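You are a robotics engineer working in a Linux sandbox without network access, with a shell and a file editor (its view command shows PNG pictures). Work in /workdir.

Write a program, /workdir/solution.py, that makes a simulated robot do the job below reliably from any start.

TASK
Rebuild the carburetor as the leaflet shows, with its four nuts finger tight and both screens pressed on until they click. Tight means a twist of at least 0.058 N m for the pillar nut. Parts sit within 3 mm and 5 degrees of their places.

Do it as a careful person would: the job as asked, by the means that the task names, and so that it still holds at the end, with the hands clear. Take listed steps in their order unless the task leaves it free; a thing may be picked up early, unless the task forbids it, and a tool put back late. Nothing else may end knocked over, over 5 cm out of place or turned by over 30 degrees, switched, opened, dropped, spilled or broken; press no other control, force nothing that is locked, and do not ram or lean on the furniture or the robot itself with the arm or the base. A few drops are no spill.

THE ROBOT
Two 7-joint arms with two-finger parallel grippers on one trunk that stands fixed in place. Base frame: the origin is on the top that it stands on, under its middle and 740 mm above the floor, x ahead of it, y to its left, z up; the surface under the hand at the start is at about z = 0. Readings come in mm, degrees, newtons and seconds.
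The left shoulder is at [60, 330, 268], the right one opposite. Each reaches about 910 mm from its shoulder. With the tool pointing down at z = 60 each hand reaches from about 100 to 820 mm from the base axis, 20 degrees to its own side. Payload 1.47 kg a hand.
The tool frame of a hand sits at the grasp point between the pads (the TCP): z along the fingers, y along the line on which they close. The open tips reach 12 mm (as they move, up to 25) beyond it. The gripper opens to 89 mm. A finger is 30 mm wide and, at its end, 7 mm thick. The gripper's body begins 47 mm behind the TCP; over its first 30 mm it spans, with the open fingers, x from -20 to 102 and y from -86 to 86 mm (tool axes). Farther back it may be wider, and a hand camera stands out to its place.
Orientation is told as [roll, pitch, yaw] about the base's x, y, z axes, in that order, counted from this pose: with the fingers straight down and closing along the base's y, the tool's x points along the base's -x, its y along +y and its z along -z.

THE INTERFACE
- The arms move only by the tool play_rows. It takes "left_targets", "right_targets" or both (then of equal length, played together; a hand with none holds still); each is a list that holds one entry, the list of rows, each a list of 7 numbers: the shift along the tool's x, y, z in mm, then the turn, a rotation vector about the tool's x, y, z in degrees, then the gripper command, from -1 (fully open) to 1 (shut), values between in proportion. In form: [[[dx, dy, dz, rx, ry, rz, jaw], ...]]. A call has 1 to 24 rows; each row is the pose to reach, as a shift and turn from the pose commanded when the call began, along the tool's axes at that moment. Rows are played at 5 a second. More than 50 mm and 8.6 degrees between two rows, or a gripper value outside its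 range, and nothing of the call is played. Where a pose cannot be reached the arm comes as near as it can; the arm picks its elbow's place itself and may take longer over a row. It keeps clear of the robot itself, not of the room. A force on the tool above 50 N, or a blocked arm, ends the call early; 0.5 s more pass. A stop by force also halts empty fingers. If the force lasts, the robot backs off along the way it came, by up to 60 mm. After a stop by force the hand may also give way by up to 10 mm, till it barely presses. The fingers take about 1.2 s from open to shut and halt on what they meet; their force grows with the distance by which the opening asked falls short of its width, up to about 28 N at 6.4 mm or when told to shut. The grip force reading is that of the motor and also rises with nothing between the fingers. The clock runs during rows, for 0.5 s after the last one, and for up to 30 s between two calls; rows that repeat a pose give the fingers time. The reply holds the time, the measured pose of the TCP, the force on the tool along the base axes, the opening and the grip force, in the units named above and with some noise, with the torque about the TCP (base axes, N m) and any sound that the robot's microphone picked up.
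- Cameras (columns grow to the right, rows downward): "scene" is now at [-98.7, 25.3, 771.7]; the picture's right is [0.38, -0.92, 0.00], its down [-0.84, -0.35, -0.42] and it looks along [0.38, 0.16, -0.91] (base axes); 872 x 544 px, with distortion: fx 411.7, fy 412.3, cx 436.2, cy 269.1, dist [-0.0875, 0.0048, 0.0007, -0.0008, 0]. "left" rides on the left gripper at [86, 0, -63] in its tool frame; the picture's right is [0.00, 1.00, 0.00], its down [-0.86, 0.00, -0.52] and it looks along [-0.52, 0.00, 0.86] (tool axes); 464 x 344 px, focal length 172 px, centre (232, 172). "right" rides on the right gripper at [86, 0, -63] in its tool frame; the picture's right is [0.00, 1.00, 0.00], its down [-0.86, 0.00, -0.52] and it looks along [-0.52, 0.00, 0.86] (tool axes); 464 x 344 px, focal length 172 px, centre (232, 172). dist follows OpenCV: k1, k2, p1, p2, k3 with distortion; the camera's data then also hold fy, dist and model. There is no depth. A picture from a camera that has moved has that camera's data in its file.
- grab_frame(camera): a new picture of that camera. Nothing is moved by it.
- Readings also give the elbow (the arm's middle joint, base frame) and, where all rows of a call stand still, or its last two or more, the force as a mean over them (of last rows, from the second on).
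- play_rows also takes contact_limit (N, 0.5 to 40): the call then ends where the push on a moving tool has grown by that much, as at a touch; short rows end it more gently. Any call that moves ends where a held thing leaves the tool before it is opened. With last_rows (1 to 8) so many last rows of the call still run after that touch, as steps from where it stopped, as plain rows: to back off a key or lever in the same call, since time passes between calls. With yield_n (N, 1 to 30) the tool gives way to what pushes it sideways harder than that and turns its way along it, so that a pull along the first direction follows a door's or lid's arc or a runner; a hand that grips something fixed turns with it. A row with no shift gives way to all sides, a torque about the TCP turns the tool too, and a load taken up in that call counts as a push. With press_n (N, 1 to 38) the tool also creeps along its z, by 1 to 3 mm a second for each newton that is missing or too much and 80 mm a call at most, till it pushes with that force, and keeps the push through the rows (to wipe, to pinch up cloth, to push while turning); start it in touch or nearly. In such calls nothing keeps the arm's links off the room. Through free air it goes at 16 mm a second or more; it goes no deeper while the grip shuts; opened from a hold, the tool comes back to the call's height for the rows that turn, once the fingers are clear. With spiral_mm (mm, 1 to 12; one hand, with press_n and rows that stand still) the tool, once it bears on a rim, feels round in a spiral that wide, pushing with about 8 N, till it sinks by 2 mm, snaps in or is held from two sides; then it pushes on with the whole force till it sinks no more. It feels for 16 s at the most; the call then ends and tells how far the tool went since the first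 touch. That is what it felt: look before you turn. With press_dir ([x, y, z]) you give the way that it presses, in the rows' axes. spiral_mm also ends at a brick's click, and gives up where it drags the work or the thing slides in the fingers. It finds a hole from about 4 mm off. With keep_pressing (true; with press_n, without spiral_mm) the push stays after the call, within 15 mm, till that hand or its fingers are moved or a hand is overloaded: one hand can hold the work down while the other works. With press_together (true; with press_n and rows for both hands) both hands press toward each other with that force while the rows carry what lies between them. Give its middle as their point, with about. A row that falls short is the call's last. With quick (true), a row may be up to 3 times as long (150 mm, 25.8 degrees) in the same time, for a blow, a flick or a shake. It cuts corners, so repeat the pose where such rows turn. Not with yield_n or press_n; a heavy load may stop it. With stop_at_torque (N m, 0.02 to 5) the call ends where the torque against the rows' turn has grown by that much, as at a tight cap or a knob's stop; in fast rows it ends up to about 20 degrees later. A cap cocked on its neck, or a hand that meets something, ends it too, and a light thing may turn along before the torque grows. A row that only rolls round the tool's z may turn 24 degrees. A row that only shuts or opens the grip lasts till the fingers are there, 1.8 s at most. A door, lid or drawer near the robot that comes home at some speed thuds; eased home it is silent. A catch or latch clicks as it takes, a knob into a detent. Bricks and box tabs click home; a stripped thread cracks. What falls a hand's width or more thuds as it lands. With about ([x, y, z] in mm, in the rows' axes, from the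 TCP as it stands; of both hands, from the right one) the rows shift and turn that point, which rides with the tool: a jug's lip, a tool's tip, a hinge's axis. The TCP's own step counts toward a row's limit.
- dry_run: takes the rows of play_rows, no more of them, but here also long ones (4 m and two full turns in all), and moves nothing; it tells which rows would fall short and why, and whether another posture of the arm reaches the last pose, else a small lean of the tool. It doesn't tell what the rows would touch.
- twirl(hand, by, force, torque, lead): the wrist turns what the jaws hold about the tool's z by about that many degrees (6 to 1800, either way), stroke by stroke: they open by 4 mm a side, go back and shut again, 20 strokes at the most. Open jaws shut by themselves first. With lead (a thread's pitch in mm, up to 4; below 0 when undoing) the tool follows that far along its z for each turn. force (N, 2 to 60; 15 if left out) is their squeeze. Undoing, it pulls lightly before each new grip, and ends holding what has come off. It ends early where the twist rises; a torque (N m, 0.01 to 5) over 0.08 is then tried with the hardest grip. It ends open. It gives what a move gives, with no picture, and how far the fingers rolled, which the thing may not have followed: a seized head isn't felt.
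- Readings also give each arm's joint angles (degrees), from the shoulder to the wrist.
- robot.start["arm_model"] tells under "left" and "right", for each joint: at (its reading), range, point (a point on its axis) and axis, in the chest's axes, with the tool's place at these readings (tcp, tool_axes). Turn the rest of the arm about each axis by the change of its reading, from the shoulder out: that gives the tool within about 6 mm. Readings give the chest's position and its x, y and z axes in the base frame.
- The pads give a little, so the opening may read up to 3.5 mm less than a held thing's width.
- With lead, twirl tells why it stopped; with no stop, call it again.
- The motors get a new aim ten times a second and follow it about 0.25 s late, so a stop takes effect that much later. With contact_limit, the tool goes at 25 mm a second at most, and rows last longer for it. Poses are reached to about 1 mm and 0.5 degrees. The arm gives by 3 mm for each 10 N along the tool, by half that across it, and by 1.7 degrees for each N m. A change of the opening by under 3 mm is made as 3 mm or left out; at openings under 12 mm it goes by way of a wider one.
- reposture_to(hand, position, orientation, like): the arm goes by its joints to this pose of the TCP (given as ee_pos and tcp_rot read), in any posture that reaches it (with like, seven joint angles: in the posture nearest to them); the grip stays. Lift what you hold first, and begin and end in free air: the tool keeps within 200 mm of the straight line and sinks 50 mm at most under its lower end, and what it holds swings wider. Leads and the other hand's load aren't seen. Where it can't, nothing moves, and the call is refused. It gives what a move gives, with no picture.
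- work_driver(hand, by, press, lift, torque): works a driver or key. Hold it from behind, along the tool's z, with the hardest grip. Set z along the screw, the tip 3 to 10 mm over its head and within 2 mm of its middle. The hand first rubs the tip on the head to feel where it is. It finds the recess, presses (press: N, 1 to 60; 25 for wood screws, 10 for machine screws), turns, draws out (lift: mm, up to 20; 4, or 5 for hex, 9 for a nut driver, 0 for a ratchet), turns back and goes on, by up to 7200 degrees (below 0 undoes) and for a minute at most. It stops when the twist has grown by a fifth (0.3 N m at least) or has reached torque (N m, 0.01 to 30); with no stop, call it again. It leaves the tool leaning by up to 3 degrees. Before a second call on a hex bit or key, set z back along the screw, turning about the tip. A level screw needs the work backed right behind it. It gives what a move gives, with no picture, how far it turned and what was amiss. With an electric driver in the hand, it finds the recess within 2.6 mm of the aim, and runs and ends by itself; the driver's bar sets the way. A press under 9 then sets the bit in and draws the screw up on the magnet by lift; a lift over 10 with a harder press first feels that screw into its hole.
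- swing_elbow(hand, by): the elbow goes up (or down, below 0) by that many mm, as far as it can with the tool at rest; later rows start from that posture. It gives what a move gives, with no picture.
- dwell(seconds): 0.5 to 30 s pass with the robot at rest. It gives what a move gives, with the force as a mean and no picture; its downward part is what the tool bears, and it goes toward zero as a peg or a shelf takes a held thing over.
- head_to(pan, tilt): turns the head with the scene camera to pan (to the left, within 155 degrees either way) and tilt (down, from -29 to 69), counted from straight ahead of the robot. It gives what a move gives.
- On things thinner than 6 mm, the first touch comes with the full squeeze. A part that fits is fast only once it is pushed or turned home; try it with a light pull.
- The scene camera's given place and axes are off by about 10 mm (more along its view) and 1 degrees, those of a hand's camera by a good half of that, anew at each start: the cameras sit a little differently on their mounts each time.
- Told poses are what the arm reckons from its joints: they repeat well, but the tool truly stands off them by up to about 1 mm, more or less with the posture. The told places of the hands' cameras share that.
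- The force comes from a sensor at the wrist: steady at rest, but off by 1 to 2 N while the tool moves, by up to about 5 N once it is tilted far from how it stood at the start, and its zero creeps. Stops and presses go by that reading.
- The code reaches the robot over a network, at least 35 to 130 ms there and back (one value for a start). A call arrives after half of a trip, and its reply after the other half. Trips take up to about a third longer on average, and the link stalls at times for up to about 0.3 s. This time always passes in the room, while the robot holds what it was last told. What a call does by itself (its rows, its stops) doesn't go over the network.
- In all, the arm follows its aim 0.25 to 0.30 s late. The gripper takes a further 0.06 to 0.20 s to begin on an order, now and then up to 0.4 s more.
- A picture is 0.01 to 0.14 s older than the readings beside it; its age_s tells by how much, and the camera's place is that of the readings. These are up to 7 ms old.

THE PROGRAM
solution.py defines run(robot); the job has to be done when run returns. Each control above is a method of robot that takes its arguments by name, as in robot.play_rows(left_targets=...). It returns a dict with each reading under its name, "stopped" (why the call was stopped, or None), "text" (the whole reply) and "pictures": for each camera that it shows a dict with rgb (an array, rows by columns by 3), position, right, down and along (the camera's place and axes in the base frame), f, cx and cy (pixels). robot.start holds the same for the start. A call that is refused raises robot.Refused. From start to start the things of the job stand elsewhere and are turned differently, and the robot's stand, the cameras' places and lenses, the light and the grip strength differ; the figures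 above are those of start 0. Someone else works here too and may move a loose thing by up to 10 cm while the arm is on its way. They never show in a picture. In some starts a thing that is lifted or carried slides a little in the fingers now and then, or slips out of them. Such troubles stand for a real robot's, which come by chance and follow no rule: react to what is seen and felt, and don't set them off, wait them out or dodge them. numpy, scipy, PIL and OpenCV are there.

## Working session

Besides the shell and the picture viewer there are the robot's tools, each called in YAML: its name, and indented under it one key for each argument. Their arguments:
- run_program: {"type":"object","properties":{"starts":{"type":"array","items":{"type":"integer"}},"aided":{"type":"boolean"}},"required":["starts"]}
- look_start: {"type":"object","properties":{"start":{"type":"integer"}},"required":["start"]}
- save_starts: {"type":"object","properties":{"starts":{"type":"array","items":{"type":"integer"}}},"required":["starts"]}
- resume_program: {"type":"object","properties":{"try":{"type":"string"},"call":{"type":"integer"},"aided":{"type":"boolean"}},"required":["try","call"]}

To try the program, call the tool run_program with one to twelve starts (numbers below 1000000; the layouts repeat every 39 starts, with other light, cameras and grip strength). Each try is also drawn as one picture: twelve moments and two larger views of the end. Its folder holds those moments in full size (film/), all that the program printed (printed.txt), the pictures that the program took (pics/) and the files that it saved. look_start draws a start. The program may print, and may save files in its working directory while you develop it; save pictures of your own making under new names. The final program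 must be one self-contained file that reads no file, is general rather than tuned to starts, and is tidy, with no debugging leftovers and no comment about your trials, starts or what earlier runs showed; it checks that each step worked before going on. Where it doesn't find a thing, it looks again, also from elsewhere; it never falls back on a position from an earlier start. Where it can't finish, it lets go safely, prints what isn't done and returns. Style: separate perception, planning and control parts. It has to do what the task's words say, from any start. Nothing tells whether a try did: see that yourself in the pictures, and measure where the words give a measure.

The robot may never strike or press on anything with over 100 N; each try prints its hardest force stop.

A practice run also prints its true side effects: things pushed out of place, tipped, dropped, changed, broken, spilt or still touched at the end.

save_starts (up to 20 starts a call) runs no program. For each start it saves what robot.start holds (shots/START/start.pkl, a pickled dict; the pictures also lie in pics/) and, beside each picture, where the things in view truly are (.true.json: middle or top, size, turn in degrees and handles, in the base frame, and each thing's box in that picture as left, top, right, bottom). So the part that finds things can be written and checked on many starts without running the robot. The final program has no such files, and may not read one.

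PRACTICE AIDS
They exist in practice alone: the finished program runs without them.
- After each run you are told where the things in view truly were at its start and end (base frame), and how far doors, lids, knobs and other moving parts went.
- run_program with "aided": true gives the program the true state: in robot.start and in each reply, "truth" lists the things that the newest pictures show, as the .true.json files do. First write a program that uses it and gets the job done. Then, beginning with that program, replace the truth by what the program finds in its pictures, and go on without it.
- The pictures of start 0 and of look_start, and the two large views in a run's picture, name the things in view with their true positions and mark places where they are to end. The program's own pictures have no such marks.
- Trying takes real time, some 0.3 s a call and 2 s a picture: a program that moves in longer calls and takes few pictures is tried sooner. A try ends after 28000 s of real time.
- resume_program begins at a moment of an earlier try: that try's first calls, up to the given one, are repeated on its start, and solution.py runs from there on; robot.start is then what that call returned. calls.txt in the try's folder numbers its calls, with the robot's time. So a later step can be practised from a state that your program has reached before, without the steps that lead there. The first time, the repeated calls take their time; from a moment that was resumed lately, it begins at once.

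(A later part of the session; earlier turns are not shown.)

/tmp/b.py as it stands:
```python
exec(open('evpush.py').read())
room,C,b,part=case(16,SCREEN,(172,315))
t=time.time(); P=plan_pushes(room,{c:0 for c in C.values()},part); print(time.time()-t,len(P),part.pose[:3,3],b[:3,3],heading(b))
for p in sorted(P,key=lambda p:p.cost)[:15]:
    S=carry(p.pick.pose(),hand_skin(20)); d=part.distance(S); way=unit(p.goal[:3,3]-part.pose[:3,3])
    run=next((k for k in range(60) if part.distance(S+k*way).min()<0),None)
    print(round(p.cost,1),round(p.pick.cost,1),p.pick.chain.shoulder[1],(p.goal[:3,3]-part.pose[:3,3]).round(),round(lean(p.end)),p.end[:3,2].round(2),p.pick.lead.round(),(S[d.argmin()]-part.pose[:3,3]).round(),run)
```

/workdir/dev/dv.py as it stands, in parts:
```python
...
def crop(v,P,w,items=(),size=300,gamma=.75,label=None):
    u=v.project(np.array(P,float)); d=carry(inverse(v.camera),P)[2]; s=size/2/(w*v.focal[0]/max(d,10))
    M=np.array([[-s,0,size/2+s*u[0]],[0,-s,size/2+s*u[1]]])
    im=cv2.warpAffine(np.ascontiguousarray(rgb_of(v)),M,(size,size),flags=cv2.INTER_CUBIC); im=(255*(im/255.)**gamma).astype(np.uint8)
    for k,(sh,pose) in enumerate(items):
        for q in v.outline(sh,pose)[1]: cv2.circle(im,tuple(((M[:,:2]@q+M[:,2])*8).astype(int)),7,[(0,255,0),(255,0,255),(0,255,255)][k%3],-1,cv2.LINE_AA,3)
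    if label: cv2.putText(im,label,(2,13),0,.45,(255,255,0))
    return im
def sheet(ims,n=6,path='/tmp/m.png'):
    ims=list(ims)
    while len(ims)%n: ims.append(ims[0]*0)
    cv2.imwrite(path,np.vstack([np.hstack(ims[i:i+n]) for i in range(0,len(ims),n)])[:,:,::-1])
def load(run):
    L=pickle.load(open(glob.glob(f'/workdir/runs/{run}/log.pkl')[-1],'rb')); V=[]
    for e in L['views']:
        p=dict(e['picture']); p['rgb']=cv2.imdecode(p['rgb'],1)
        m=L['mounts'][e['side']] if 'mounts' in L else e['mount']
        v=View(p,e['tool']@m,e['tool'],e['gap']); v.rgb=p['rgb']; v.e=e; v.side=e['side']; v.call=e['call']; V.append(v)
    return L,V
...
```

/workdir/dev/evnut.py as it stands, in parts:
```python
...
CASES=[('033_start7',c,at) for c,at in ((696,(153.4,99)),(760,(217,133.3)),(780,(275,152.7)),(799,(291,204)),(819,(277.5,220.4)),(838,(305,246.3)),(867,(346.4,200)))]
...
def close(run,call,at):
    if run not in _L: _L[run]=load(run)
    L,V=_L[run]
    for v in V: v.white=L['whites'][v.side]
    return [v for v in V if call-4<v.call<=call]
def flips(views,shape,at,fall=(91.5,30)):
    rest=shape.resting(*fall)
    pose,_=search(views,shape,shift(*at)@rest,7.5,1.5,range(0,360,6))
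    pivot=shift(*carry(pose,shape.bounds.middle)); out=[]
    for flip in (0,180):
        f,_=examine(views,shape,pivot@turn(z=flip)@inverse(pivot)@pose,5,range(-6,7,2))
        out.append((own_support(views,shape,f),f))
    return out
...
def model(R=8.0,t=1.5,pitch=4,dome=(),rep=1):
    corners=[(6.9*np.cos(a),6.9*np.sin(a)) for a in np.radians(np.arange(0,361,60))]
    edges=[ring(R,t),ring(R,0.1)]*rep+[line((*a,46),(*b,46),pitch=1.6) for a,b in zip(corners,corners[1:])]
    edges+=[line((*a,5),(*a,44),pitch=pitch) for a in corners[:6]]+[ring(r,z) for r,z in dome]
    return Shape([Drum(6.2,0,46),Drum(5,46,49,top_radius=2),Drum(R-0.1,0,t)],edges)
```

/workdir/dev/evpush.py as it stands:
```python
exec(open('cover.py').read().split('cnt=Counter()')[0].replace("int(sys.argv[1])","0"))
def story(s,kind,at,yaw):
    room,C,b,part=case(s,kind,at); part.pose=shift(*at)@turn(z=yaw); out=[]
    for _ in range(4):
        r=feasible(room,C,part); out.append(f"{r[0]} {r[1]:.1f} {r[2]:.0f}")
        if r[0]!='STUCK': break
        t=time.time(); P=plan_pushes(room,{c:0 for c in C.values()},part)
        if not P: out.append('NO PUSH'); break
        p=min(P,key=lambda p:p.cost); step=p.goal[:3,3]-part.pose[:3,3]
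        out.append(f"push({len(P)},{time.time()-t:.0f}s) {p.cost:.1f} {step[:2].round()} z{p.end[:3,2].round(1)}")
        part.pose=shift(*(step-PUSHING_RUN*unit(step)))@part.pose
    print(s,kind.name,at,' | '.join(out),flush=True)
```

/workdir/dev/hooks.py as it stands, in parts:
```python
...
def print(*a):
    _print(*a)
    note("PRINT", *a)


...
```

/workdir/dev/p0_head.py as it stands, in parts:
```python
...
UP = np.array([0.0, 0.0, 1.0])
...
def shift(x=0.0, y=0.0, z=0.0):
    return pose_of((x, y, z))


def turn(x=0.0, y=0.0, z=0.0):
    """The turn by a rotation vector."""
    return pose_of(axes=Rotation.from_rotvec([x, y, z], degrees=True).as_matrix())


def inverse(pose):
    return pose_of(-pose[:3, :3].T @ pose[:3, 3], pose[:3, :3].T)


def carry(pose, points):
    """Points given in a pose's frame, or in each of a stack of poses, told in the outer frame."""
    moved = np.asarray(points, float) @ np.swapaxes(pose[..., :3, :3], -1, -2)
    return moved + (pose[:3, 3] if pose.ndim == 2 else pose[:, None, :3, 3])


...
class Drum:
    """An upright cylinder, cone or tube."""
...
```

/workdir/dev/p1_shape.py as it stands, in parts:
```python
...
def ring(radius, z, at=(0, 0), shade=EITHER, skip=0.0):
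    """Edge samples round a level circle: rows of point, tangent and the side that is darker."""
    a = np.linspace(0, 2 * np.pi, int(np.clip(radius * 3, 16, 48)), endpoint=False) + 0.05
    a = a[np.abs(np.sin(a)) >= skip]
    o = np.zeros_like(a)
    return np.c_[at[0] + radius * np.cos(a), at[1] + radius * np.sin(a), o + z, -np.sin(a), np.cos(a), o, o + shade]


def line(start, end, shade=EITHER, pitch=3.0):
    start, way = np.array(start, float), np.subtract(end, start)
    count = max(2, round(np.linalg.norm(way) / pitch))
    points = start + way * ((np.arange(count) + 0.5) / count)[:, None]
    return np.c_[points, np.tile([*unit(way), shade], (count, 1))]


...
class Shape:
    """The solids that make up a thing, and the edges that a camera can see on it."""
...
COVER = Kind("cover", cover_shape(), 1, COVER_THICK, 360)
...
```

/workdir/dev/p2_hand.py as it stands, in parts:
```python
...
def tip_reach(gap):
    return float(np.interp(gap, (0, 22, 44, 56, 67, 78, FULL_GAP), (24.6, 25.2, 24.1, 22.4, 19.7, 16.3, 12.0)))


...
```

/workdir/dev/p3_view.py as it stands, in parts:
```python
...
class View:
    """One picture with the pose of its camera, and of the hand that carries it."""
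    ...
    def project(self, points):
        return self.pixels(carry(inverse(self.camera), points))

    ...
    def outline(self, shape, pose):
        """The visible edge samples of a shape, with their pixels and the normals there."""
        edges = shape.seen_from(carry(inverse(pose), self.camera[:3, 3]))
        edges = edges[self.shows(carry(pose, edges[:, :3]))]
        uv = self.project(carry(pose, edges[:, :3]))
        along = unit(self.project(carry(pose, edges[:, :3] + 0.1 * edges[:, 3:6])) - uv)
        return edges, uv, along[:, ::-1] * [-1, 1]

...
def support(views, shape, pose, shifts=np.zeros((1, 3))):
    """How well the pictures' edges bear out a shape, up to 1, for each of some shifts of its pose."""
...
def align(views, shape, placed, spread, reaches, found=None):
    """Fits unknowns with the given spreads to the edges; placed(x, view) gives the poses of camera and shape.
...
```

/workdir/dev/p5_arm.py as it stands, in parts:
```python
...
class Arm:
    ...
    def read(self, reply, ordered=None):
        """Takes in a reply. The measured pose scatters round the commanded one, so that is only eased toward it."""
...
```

```bash
cd /workdir/dev; cat hooks.py sub.py x1.py evnut.py dv.py
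```

```text
# ---- development hooks (not part of the final program) ----
import copyreg as _copyreg, pickle as _pickle, time as _time, traceback as _traceback
np.set_printoptions(precision=2, suppress=True, linewidth=170)
LOG = {"views": [], "calls": 0, "t": 0.0}


_print = print


def print(*a):
    _print(*a)
    note("PRINT", *a)


def _save_state(keep):

    class P(_pickle.Pickler):
        def persistent_id(self, o):
            if isinstance(o, Kind): return ("kind", o.name)
            if isinstance(o, Seat): return ("seat", [s for st in STEPS for s in st].index(o))
            if isinstance(o, _Spy): return ("robot", 0)
            if isinstance(o, Shape):
                for k in LARGE_KINDS + SMALL_KINDS:
                    if o is k.shape: return ("shape", k.name)
            if isinstance(o, type) and o.__name__ in globals() and globals()[o.__name__] is o and o.__module__ == __name__: return ("class", o.__name__)
            return None

        def reducer_override(self, o):
            if type(o).__module__ == __name__ and not isinstance(o, type) and type(o).__name__ != "function":
                return _copyreg._reconstructor, (type(o), object, None), o.__dict__
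            return NotImplemented
    with open(f"state_{LOG['calls']}.pkl", "wb") as out:
        P(out).dump(keep)


def resumed(robot, run, call):
    import glob
    kinds = {k.name: k for k in LARGE_KINDS + SMALL_KINDS}

    class U(_pickle.Unpickler):
        def persistent_load(self, i):
            return {"kind": lambda n: kinds[n], "shape": lambda n: kinds[n].shape, "robot": lambda n: robot, "seat": lambda n: [s for st in STEPS for s in st][n], "class": lambda n: globals()[n]}[i[0]](i[1])
    f = U(open(f"/workdir/runs/{run}/state_{call}.pkl", "rb")).load()
    LOG["crew"], LOG["calls"] = f.crew, call
    for a in f.crew.arms:
        a.read(robot.start)
    robot.start.setdefault("pictures", {})["left"] = robot.grab_frame(camera="left")["pictures"]["left"]
    return f


def note(*a):
    if a[0] == "checkpoint":
        return _save_state(a[1])
    with open("notes.txt", "a") as out:
        _print(f"[{LOG['calls']} {LOG['t']:.0f}s]", *[np.round(x, 2) if isinstance(x, (float, np.floating)) else x for x in a], file=out)


class _Spy:
    def __init__(self, robot):
        self._r, self.start, self.Refused = robot, robot.start, robot.Refused

    def __getattr__(self, name):
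        def call(**k):
            LOG["calls"] += 1
            try:
                r = getattr(self._r, name)(**k)
            except self.Refused as e:
                LOG["calls"] -= 1
                note("REFUSED", name, str(e)[:200])
                raise
            LOG["t"] = r.get("t", LOG["t"])
            if name == "grab_frame":
                LOG["picture"] = r["pictures"][k["camera"]]
            LOG["reply"] = r
            if "passed its limit" in (r.get("stopped") or ""):
                note("FORCE STOP", name, r["stopped"][:110])
            return r
        return call


_look = Arm.look


def _logged_look(self, screens=()):
    LOG["tag"] = __import__("sys")._getframe(2).f_code.co_name
    v = _look(self, screens)
    p = dict(LOG["picture"])
    p["rgb"] = cv2.imencode(".png", p["rgb"])[1]
    LOG["views"].append(dict(call=LOG["calls"], side=self.side, tool=v.tool, pose=self.pose, gap=self.gap, picture=p, posture=self.posture, mount=self.mount, tag=LOG.get("tag")))
    return v


Arm.look = _logged_look
_init = Crew.__init__


def _logged_init(self, robot):
    LOG["crew"] = self
    _init(self, robot)


Crew.__init__ = _logged_init
_run = run


def run(robot):
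    t0 = _time.time()
    try:
        _run(_Spy(robot))
    except Exception:
        note('CRASH', _traceback.format_exc()[-1500:]); _print(_traceback.format_exc().strip().split("\n")[-1][-90:])
    finally:
        f = LOG.get("crew")
        out = dict(views=LOG["views"], start={k: v for k, v in robot.start.items() if k != "pictures"})
        if f is not None and hasattr(f, "room"):
            out.update(body=f.room.body.pose, mounts={a.side: a.mount for a in f.arms}, whites={a.side: a.white for a in f.arms}, leaflet=f.room.leaflet.pose)
        _pickle.dump(out, open("log.pkl", "wb"))
        note("real", _time.time() - t0, "cpu", _time.process_time(), "wall", _time.strftime("%H:%M:%S"))
def sub(f,a,b):
    s=open(f).read(); assert s.count(a)==1,(f,a,s.count(a)); open(f,'w').write(s.replace(a,b))
def between(f,a,b,new):
    s=open(f).read(); i=s.index(a); j=s.index(b,i) if b else len(s); open(f,'w').write(s[:i]+new+s[j:])


def run(robot):
    f = resumed(robot, "022_start16", 496)
    old = f.room
    room = Room([arm.chain for arm in f.crew.arms], old.body.pose)
    room.things, room.leaflet = old.things, old.leaflet
    f.room = f.crew.room = room
    work(f, [seat for step in STEPS for seat in step if seat not in f.placed])
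exec(open('dv.py').read())
def note(*a): pass
CASES=[('033_start7',c,at) for c,at in ((696,(153.4,99)),(760,(217,133.3)),(780,(275,152.7)),(799,(291,204)),(819,(277.5,220.4)),(838,(305,246.3)),(867,(346.4,200)))]
_L={}
def close(run,call,at):
    if run not in _L: _L[run]=load(run)
    L,V=_L[run]
    for v in V: v.white=L['whites'][v.side]
    return [v for v in V if call-4<v.call<=call]
def flips(views,shape,at,fall=(91.5,30)):
    rest=shape.resting(*fall)
    pose,_=search(views,shape,shift(*at)@rest,7.5,1.5,range(0,360,6))
    pivot=shift(*carry(pose,shape.bounds.middle)); out=[]
    for flip in (0,180):
        f,_=examine(views,shape,pivot@turn(z=flip)@inverse(pivot)@pose,5,range(-6,7,2))
        out.append((own_support(views,shape,f),f))
    return out
CASES+=[('022_start5',525,(168.6,360))]
def model(R=8.0,t=1.5,pitch=4,dome=(),rep=1):
    corners=[(6.9*np.cos(a),6.9*np.sin(a)) for a in np.radians(np.arange(0,361,60))]
    edges=[ring(R,t),ring(R,0.1)]*rep+[line((*a,46),(*b,46),pitch=1.6) for a,b in zip(corners,corners[1:])]
    edges+=[line((*a,5),(*a,44),pitch=pitch) for a in corners[:6]]+[ring(r,z) for r,z in dome]
    return Shape([Drum(6.2,0,46),Drum(5,46,49,top_radius=2),Drum(R-0.1,0,t)],edges)
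import sys,pickle,glob,json,os
os.environ.setdefault('OMP_NUM_THREADS','1')
for f in sorted(glob.glob('/workdir/dev/p[0-9]*.py')): exec(compile(open(f).read(),f,'exec'))
np.set_printoptions(precision=2,suppress=True,linewidth=170)
def told(c): return pose_of(c['position'],np.array([c['right'],c['down'],c['along']]).T)
M0={'right':[-3.75,-7.6,9.5,.48,.08,-.26],'left':[1.76,-3.57,.67,-.17,-.7,-.07]}
def oldview(l):
    tag,h,(p,R),c=l[:4]; Rt=told(c)[:3,:3]@CAMERA_MOUNT[:3,:3].T; tool=pose_of(p,Rt); m=M0[h]
    v=View(c,tool@shift(*m[:3])@CAMERA_MOUNT@turn(*m[3:]),tool,88.8); v.rgb=c['rgb']; return v
def rgb_of(v): return np.clip(np.exp(v.tone)-TONE_FLOOR,0,255).astype(np.uint8) if not hasattr(v,'rgb') else v.rgb
def crop(v,P,w,items=(),size=300,gamma=.75,label=None):
    u=v.project(np.array(P,float)); d=carry(inverse(v.camera),P)[2]; s=size/2/(w*v.focal[0]/max(d,10))
    M=np.array([[-s,0,size/2+s*u[0]],[0,-s,size/2+s*u[1]]])
    im=cv2.warpAffine(np.ascontiguousarray(rgb_of(v)),M,(size,size),flags=cv2.INTER_CUBIC); im=(255*(im/255.)**gamma).astype(np.uint8)
    for k,(sh,pose) in enumerate(items):
        for q in v.outline(sh,pose)[1]: cv2.circle(im,tuple(((M[:,:2]@q+M[:,2])*8).astype(int)),7,[(0,255,0),(255,0,255),(0,255,255)][k%3],-1,cv2.LINE_AA,3)
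    if label: cv2.putText(im,label,(2,13),0,.45,(255,255,0))
    return im
def sheet(ims,n=6,path='/tmp/m.png'):
    ims=list(ims)
    while len(ims)%n: ims.append(ims[0]*0)
    cv2.imwrite(path,np.vstack([np.hstack(ims[i:i+n]) for i in range(0,len(ims),n)])[:,:,::-1])
def load(run):
    L=pickle.load(open(glob.glob(f'/workdir/runs/{run}/log.pkl')[-1],'rb')); V=[]
    for e in L['views']:
        p=dict(e['picture']); p['rgb']=cv2.imdecode(p['rgb'],1)
        m=L['mounts'][e['side']] if 'mounts' in L else e['mount']
        v=View(p,e['tool']@m,e['tool'],e['gap']); v.rgb=p['rgb']; v.e=e; v.side=e['side']; v.call=e['call']; V.append(v)
    return L,V
def truth(s):
    T={}
    for c in ('scene','left','right'):
        for t in json.load(open(f'/workdir/shots/{s}/pics/000_{c}.true.json'))['things']: T[(t['name'],tuple(t['centre']))]=t
    return list(T.values())
def best(V,P,n):
    sc=[]
    for v in V:
        c=carry(inverse(v.camera),P); sc.append(v.shows(np.array([P],float),25)[0]*(c[2]>10)*(v.camera[2,3]-P[2])/c[2]**3*((v.camera[2,3]-P[2])/np.linalg.norm(c))**2)
    return [V[i] for i in np.argsort(sc)[::-1][:n] if sc[i]>0]
```

```bash
cd /workdir/dev; cat > /tmp/a.py <<'EOF'
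exec(open('evnut.py').read())
ims=[]
for run,call,at in CASES:
    V=close(run,call,at)
    sh=model(7.8,1.5)
    out=flips(V,sh,at,(92,30))
    best_=max(out,key=lambda o:o[0])
    P=carry(best_[1],sh.bounds.middle)
    for v in V[:3]:
        ims.append(crop(v,P,36,[],size=260,label=f"{call} {len(V)}"))
    while len(ims)%3: ims.append(ims[0]*0)
sheet(ims,6)
EOF
python3 - < /tmp/a.py
```

```text
(no output)
```

View /tmp/m.png

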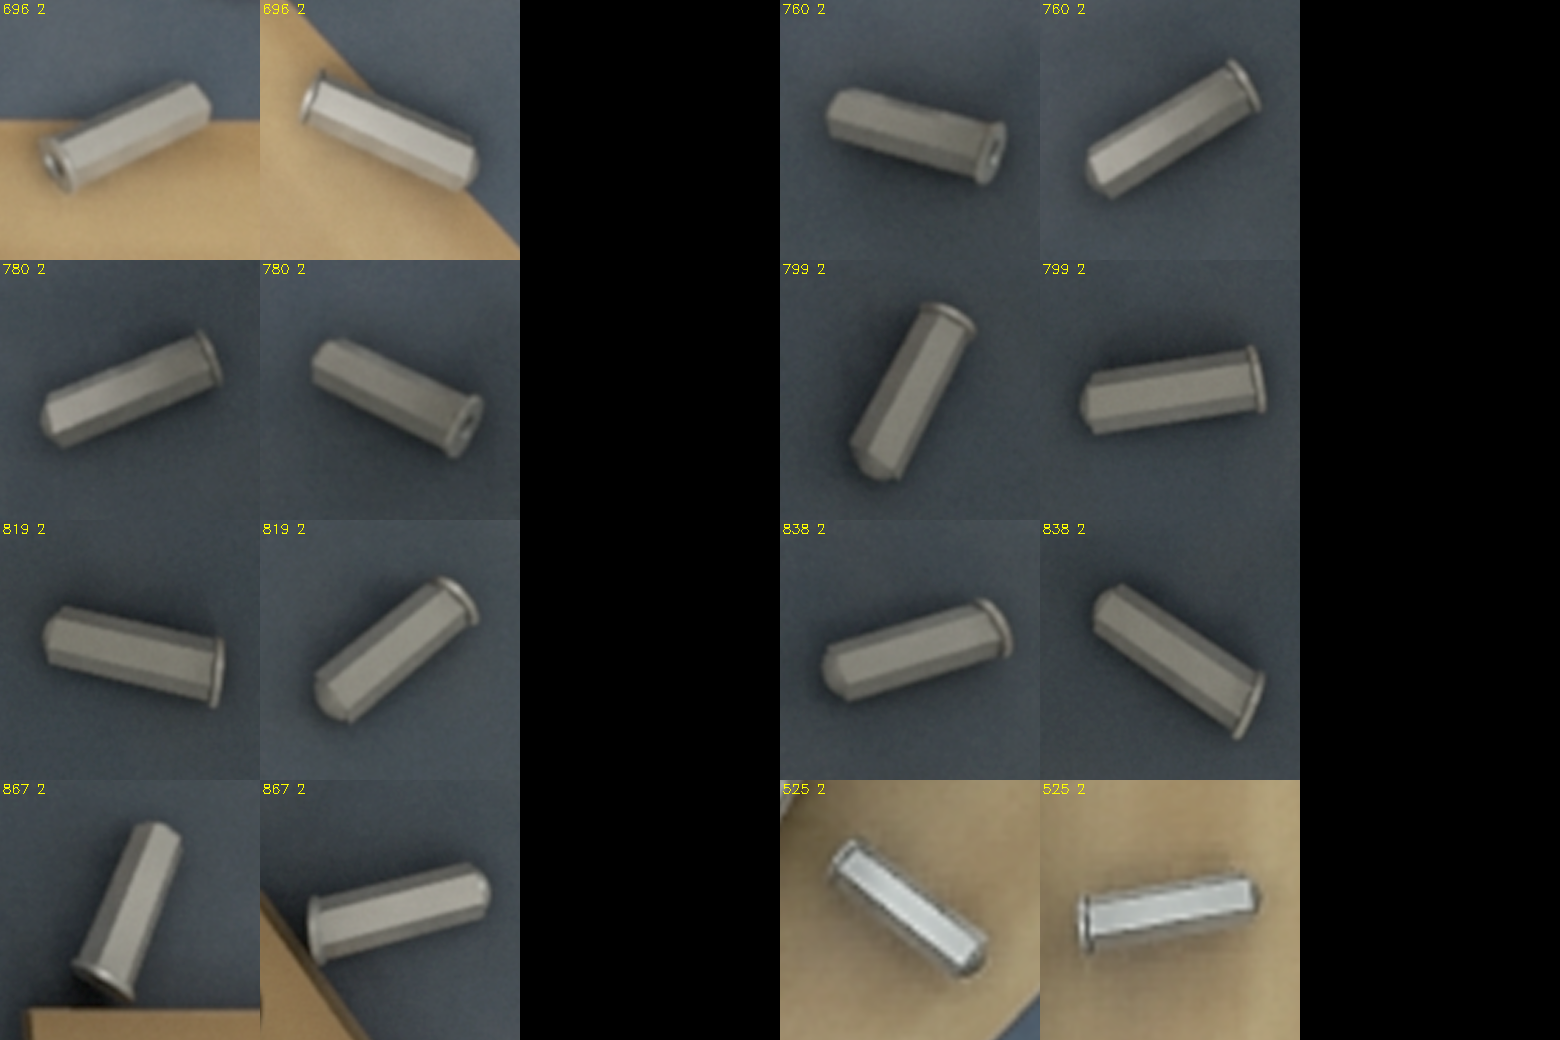

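```bash
cd /workdir/dev; cat > /tmp/a.py <<'EOF'
exec(open('evnut.py').read())
LAB=[(-1,0.5),(1,0.3),(1,-0.5),(0.4,-1),(1,0.2),(1,-0.3),(-0.3,1),(-1,-1)]
def right(V,pose,lab):
    a,b=V[0].project(carry(pose,[(0,0,0),(0,0,48)]))
    return np.dot(-(a-b),lab)>0
def model2(R=7.8,t=1.5,pitch=4,dome=(),rep=1,top=46,hexp=1.6,lo=5,hi=44,drum=6.2):
    corners=[(6.9*np.cos(a),6.9*np.sin(a)) for a in np.radians(np.arange(0,361,60))]
    edges=[ring(R,t),ring(R,0.1)]*rep+[line((*a,top),(*b,top),pitch=hexp) for a,b in zip(corners,corners[1:])]
    edges+=[line((*a,lo),(*a,hi),pitch=pitch) for a in corners[:6]]
    for (r0,z0),(r1,z1) in zip(dome,dome[1:]):
        edges+=[line((r0*np.cos(a),r0*np.sin(a),z0),(r1*np.cos(a),r1*np.sin(a),z1),pitch=1.0) for a in np.radians([60,240])]
    return Shape([Drum(drum,0,top),Drum(5,top,49,top_radius=2),Drum(R-0.1,0,t)],edges)
for name,kw in [('base',{}),('rep2',dict(rep=2)),('t1.2',dict(t=1.2)),('t2',dict(t=2)),('top45',dict(top=45)),('top47',dict(top=47)),('nohex',dict(hexp=9)),('dome',dict(dome=[(5.6,46.3),(4,48),(2,49.2),(0,49.5)])),('dome2',dict(dome=[(5.6,46.3),(4,48),(2,49.2),(0,49.5)],rep=2,hexp=3))]:
    sh=model2(**kw); row=[]
    for (run,call,at),lab in zip(CASES,LAB):
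        V=close(run,call,at)
        out=flips(V,sh,at,(92,30))
        g=[s for s,p in out if right(V,p,lab)]; b=[s for s,p in out if not right(V,p,lab)]
        row.append(f"{max(g):.2f}/{max(g)-max(b):+.2f}" if g and b else 'x')
    print(name.ljust(7),*row)
EOF
python3 - < /tmp/a.py
```

```text
base    0.59/+0.05 0.66/+0.21 0.64/+0.15 0.65/+0.10 0.64/+0.08 0.63/+0.08 0.59/-0.01 0.45/-0.03
rep2    0.50/+0.06 0.60/+0.21 0.57/+0.17 0.58/+0.13 0.57/+0.12 0.51/+0.07 0.50/+0.03 0.38/-0.01
t1.2    0.58/+0.04 0.65/+0.16 0.64/+0.13 0.67/+0.12 0.62/+0.06 0.61/+0.06 0.61/-0.00 0.46/-0.02
t2      0.59/+0.07 0.64/+0.14 0.64/+0.15 0.64/+0.10 0.65/+0.10 0.62/+0.09 0.58/-0.00 0.47/-0.01
top45   0.52/+0.01 0.59/+0.08 0.58/+0.07 0.56/+0.01 0.58/+0.04 0.58/+0.03 0.54/-0.03 0.45/-0.03
top47   0.60/+0.06 0.66/+0.15 0.65/+0.13 0.69/+0.13 0.65/+0.08 0.64/+0.07 0.62/-0.01 0.51/+0.02
nohex   0.60/+0.04 0.67/+0.14 0.65/+0.13 0.68/+0.09 0.66/+0.08 0.63/+0.06 0.62/+0.04 0.50/-0.00
dome    0.60/+0.10 0.67/+0.23 0.66/+0.16 0.67/+0.13 0.67/+0.11 0.66/+0.13 0.61/+0.08 0.49/+0.03
dome2   0.52/+0.09 0.62/+0.21 0.59/+0.16 0.62/+0.16 0.60/+0.14 0.59/+0.14 0.53/+0.07 0.47/+0.08
```

```bash
cd /workdir/dev; python3 - <<'EOF'
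s=open('/tmp/a.py').read()
i=s.index("for name,kw in [")
j=s.index("]:\n",i)
D1="[(5.8,46.8),(4.2,48.6),(2,49.8),(0,50.1)]"
D2="[(5.6,46.3),(4,48),(2,49.2),(0,49.5)]"
D3="[(5.8,46.8),(3.4,49.2),(0,50.1)]"
s=s[:i]+f"for name,kw in [('a',dict(dome={D1},top=46.5)),('b',dict(dome={D1},top=46.5,hexp=3)),('c',dict(dome={D1},top=47,hexp=3,R=8)),('d',dict(dome={D2},hexp=3)),('e',dict(dome={D3},top=46.5,hexp=3)),('f',dict(dome={D3},top=46.5,hexp=3,pitch=6)),('g',dict(dome={D3},top=46.5,hexp=3,lo=3,hi=46)),('h',dict(dome={D3},top=46.5,hexp=3,R=7.5))"+s[j:]
open('/tmp/b.py','w').write(s)
EOF
python3 - < /tmp/b.py
```

```text
a       0.62/+0.12 0.67/+0.17 0.67/+0.16 0.70/+0.16 0.67/+0.11 0.69/+0.14 0.64/+0.09 0.51/+0.04
b       0.62/+0.11 0.68/+0.17 0.68/+0.15 0.72/+0.16 0.69/+0.12 0.71/+0.14 0.66/+0.11 0.54/+0.05
c       0.62/+0.12 0.69/+0.17 0.68/+0.14 0.72/+0.15 0.67/+0.11 0.71/+0.16 0.65/+0.10 0.55/+0.07
d       0.60/+0.09 0.69/+0.18 0.67/+0.14 0.70/+0.14 0.69/+0.12 0.70/+0.14 0.63/+0.07 0.54/+0.06
e       0.62/+0.11 0.68/+0.16 0.68/+0.15 0.71/+0.15 0.69/+0.12 0.70/+0.14 0.65/+0.10 0.53/+0.03
f       0.56/+0.12 0.64/+0.19 0.63/+0.17 0.66/+0.18 0.63/+0.15 0.65/+0.18 0.59/+0.14 0.46/+0.04
g       0.62/+0.10 0.69/+0.18 0.68/+0.16 0.72/+0.14 0.70/+0.12 0.71/+0.14 0.67/+0.10 0.54/+0.04
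h       0.64/+0.11 0.69/+0.14 0.69/+0.14 0.73/+0.14 0.70/+0.11 0.73/+0.15 0.65/+0.08 0.53/+0.03
```

```bash
cd /workdir/runs; grep -h "  twirl" 033_start7/notes.txt | cut -c1-260 | head -12; echo; grep -h -B2 -A1 "slipped out" 0*/notes.txt | grep -E "SETBACK|PRINT" | cut -c1-150 | head -30; echo; grep -h "left the tool" 033_start2/calls.txt | head -3 | cut -c1-300; grep -h " gripped" 033*/notes.txt | awk '$4>45 && $4<60' | cut -c1-100 | head -20
```

```text
[593 1212s]   twirl fingers rolled: 720.0 | strokes: 5
[595 1262s]   twirl fingers rolled: 720.0 | strokes: 5
[597 1311s]   twirl fingers rolled: 720.0 | strokes: 5
[599 1324s]   twirl fingers rolled: 1.0 | strokes: 2 | stopped: the twist at the wrist rose to the torque asked for
[621 1404s]   twirl fingers rolled: 720.0 | strokes: 5
[623 1453s]   twirl fingers rolled: 720.0 | strokes: 5
[625 1503s]   twirl fingers rolled: 720.0 | strokes: 5
[627 1516s]   twirl fingers rolled: 1.0 | strokes: 2 | stopped: the twist at the wrist rose to the torque asked for
[647 1564s]   twirl fingers rolled: 40.0 | strokes: 1 | stopped: the grip shut on nothing
[649 1567s]   twirl fingers rolled: 0.0 | strokes: 0 | stopped: the jaws are shut, and hold nothing
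[651 1570s]   twirl fingers rolled: 0.0 | strokes: 0 | stopped: the jaws are shut, and hold nothing
[653 1574s]   twirl fingers rolled: 0.0 | strokes: 0 | stopped: the jaws are shut, and hold nothing

[372 620s] PRINT Setback: the trumpet slipped out of the fingers.
[372 620s] SETBACK [201.2 361.2  94.2] 19.8
[368 634s] PRINT Setback: the screen slipped out of the fingers.
[368 634s] SETBACK [ 377.3 -138.3   98.5] 52.8
[136 255s] SETBACK the booster venturi slipped out of the fingers
[380 652s] PRINT Setback: the pillar nut slipped out of the fingers.
[380 652s] SETBACK [379.4 247.2 117.3] 0.0
[381 838s] PRINT Setback: the pillar nut slipped out of the fingers.
[381 838s] SETBACK [345.5 283.7 118.5] 0.0
[131 251s] PRINT Setback: the booster venturi slipped out of the fingers.
[131 251s] SETBACK [ 317.6 -297.    61. ] 4.3
[328 604s] PRINT Setback: the cover slipped out of the fingers.
[328 604s] SETBACK [288.3 258.5 124.7] 0.0
[462 1147s] PRINT Setback: the pillar nut slipped out of the fingers.
[462 1147s] SETBACK [347.3 285.8 117.9] 0.0
[224 420s] PRINT Setback: the float slipped out of the fingers.
[224 420s] SETBACK [262.8  28.6 187.1] 0.0
[622 1741s] PRINT Setback: the screen slipped out of the fingers.
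[622 1741s] SETBACK [305.3  70.1 212.4] 52.5
[127 249s] PRINT Setback: the booster venturi slipped out of the fingers.
[127 249s] SETBACK [112.2  36.2 255.7] 14.8
[112 207s] PRINT Setback: the booster venturi slipped out of the fingers.
[112 207s] SETBACK [405.3 267.8  65.5] 5.2
[305 539s] PRINT Setback: the cover slipped out of the fingers.
[305 539s] SETBACK [129.9 474.  131. ] 0.0
[347 616s] PRINT Setback: the cover slipped out of the fingers.
[347 616s] SETBACK [195.9  38.6  61.1] 0.0
[518 1186s] PRINT Setback: the pillar nut slipped out of the fingers.
[518 1186s] SETBACK [ 95.3 584.  118.6] 0.0
[152 327s] PRINT Setback: the booster venturi slipped out of the fingers.

[331 585s]  gripped 48.0 27.1 [-0.3 -0.2  1.2] [ 0.08 -0.38  0.34]
[354 626s]  gripped 48.4 27.5 [-0.1 -0.7  1. ] [-0.21  0.41 -0.62]
[368 658s]  gripped 48.0 27.3 [-0.2  0.   1. ] [-0.29 -0.32  0.44]
[386 776s]  gripped 48.0 27.5 [0.6 0.  0.1] [ 0.25 -0.18 -0.36]
[419 838s]  gripped 48.0 26.9 [0.8 0.2 0.2] [-0.43  0.55  0.54]
[559 1678s]  gripped 52.4 2.2 [1.3 0.6 2.5] [-0.42 -0.13  0.53]
[584 1724s]  gripped 52.4 1.7 [ 1.8 -0.1  2.8] [-0.19 -0.22  0.1 ]
[321 572s]  gripped 47.9 27.2 [-0.1  0.2 -0.3] [ 0.36 -0.36 -0.26]
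[373 635s]  gripped 50.2 28.2 [ 0.1  0.4 -0.6] [-0.33 -0.37  0.13]
[391 675s]  gripped 47.9 27.4 [ 0.1  0.  -1. ] [-0.51  0.31 -0.26]
[546 1531s]  gripped 52.5 2.1 [-0.5  0.5  0.5] [ 0.11 -0.01  0.7 ]
[569 1573s]  gripped 52.5 2.7 [-0.6  0.3  1.9] [0.08 0.21 0.3 ]
[303 536s]  gripped 48.0 27.2 [0.1 0.1 0.1] [0.03 0.13 0.44]
[322 572s]  gripped 48.0 28.0 [-0.3 -0.2  2.9] [-0.1   0.19  0.04]
[448 1399s]  gripped 51.9 2.7 [ 1.4 -0.7  0.2] [ 0.13 -0.28  0.65]
[461 1426s]  gripped 49.9 3.9 [ 0.6 -0.3  2.1] [ 0.02 -0.51  0.8 ]
[484 1473s]  gripped 50.3 4.2 [ 0.6 -0.1  1.7] [0.02 0.27 0.67]
[495 1494s]  gripped 50.3 3.0 [ 0.3 -0.3  1.6] [0.49 0.06 0.5 ]
[357 681s]  gripped 48.1 27.6 [ 0.3 -0.1 -0.9] [0.26 0.24 0.14]
[374 714s]  gripped 48.3 26.9 [-0.1  0.6 -1.5] [ 0.16 -0.19  0.28]
```

```bash
cd /workdir/dev; cat > /tmp/a.py <<'EOF'
exec(open('dv.py').read())
def note(*a): pass
ims=[]
for d in sorted(glob.glob('/workdir/runs/033_*')+glob.glob('/workdir/runs/022_*')):
    run=os.path.basename(d)
    L=pickle.load(open(d+'/log.pkl','rb'))
    for e in L['views']:
        if e.get('kind')=='cover' and e.get('role')=='hover':
            p=dict(e['picture']); p['rgb']=cv2.imdecode(p['rgb'],1)
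            v=View(p,e['tool']@e['mount'],e['tool'],e['gap']); v.rgb=p['rgb']
            held=e['held']; sh=COVER.shape
            pad=shift(z=tip_reach(22)-6)
            drops=-np.outer(np.arange(0,10.1,0.5),UP)
            res=[]
            for tilt in np.arange(-14,14.1,1):
                h=pad@turn(y=tilt)@inverse(pad)@held
                s=support([v],sh,v.tool@h,drops); res.append((s.max(),tilt,drops[s.argmax()][2]))
            b=max(res)
            def fit(start,ts):
                def placed(x,view): return view.camera, view.tool@shift(*x[:3])@pad@turn(y=x[4])@inverse(pad)@start@turn(z=x[3])
                x=align([v],sh,placed,(1,0.6,0.3,2,ts),(2,1.5)); pose=placed(x,v)[1]
                return support([v],sh,pose)[0],x,pose
            s0,x0,p0=fit(held,0); s1,x1,p1=fit(held,2)
            st=inverse(v.tool)@shift(z=b[2])@v.tool@pad@turn(y=b[1])@inverse(pad)@held
            s2,x2,p2=fit(st,1)
            print(run,e['call'],f"plain {s0:.2f}",x0[:4],f"tiltfree {s1:.2f} {x1[4]:.1f}  search {b[0]:.2f} tilt {b[1]} drop {b[2]} -> {s2:.2f} {b[1]+x2[4]:.1f}",len(v.outline(sh,p0)[0]))
            if abs(b[1])>2 and len(ims)<6:
                im=v.rgb.copy()
                for q in v.outline(sh,p0)[1]: cv2.circle(im,tuple(q.round().astype(int)),1,(0,255,0),-1)
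                for q in v.outline(sh,p2)[1]: cv2.circle(im,tuple(q.round().astype(int)),1,(255,0,255),-1)
                ims.append(im)
sheet(ims,3)
EOF
python3 - < /tmp/a.py
```

```text
022_start0 409 plain 0.79 [ 0.08 -0.28  0.4  -0.03] tiltfree 0.79 0.4  search 0.79 tilt 0.0 drop -0.5 -> 0.79 0.3 191
022_start1 351 plain 0.77 [ 0.07  0.08  0.21 -0.06] tiltfree 0.77 0.3  search 0.77 tilt 0.0 drop -0.5 -> 0.77 0.3 231
022_start10 294 plain 0.82 [0.08 0.19 0.28 0.27] tiltfree 0.82 0.2  search 0.81 tilt 0.0 drop -0.5 -> 0.82 0.2 187
022_start11 288 plain 0.81 [ 0.22  0.03 -0.29  0.  ] tiltfree 0.81 0.1  search 0.80 tilt 0.0 drop -0.0 -> 0.81 0.1 191
022_start13 306 plain 0.84 [ 0.56  0.09  0.23 -0.26] tiltfree 0.84 0.2  search 0.81 tilt 0.0 drop -0.5 -> 0.84 0.2 191
022_start16 285 plain 0.83 [ 0.22 -0.11 -0.31  0.17] tiltfree 0.83 0.1  search 0.82 tilt 0.0 drop -0.0 -> 0.83 0.1 189
022_start18 319 plain 0.79 [ 0.4  -0.2   0.11  0.29] tiltfree 0.79 0.2  search 0.74 tilt 0.0 drop -0.5 -> 0.79 0.1 184
022_start5 351 plain 0.82 [0.06 0.14 0.09 0.13] tiltfree 0.82 0.2  search 0.82 tilt 0.0 drop -0.5 -> 0.82 0.1 183
033_start12 316 plain 0.78 [ 0.35 -0.08  0.53 -0.15] tiltfree 0.78 0.2  search 0.76 tilt 0.0 drop -1.0 -> 0.78 0.2 193
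033_start14 371 plain 0.79 [ 0.18 -0.07  0.38 -0.1 ] tiltfree 0.79 0.2  search 0.79 tilt 0.0 drop -0.5 -> 0.79 0.1 192
033_start15 307 plain 0.11 [0.18 0.16 0.03 0.55] tiltfree 0.14 1.1  search 0.77 tilt -1.0 drop -3.5 -> 0.77 -1.2 191
033_start17 287 plain 0.78 [ 0.39 -0.05 -0.25 -0.29] tiltfree 0.78 0.2  search 0.74 tilt 0.0 drop -0.0 -> 0.78 0.2 236
033_start19 343 plain 0.80 [-0.04 -0.08  0.06  0.02] tiltfree 0.80 0.1  search 0.80 tilt 0.0 drop -0.0 -> 0.80 0.1 189
033_start2 342 plain 0.80 [-0.61 -0.05  0.1   0.03] tiltfree 0.80 0.2  search 0.76 tilt 0.0 drop -0.0 -> 0.80 0.2 236
033_start2 417 plain 0.82 [0.18 0.01 0.08 0.01] tiltfree 0.82 0.2  search 0.82 tilt 0.0 drop -0.0 -> 0.82 0.2 187
033_start3 377 plain 0.83 [ 0.41  0.19 -0.25  0.14] tiltfree 0.83 -0.0  search 0.80 tilt 0.0 drop -0.0 -> 0.83 -0.0 194
033_start4 313 plain 0.77 [-0.12 -0.03  0.02 -0.13] tiltfree 0.77 0.0  search 0.76 tilt 0.0 drop -0.0 -> 0.77 0.0 240
033_start6 387 plain 0.81 [-0.43 -0.1  -0.14  0.01] tiltfree 0.81 0.2  search 0.78 tilt 0.0 drop -0.0 -> 0.81 0.2 234
033_start7 509 plain 0.76 [-0.81 -0.04  0.21  0.18] tiltfree 0.76 0.2  search 0.71 tilt 0.0 drop -0.0 -> 0.76 0.2 235
033_start8 415 plain 0.76 [-0.29 -0.11  0.05 -0.01] tiltfree 0.76 0.1  search 0.75 tilt 0.0 drop -0.0 -> 0.76 0.1 239
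033_start9 436 plain 0.80 [ 0.23 -0.02  0.07 -0.06] tiltfree 0.80 0.3  search 0.80 tilt 0.0 drop -0.5 -> 0.80 0.4 236Traceback (most recent call last):
  File "<stdin>", line 32, in <module>
  File "<string>", line 22, in sheet
    return _nx.concatenate(arrs, 0, dtype=dtype, casting=casting)
           ~~~~~~~~~~~~~~~^^^^^^^^^^^^^^^^^^^^^^^^^^^^^^^^^^^^^^^
ValueError: need at least one array to concatenate
```

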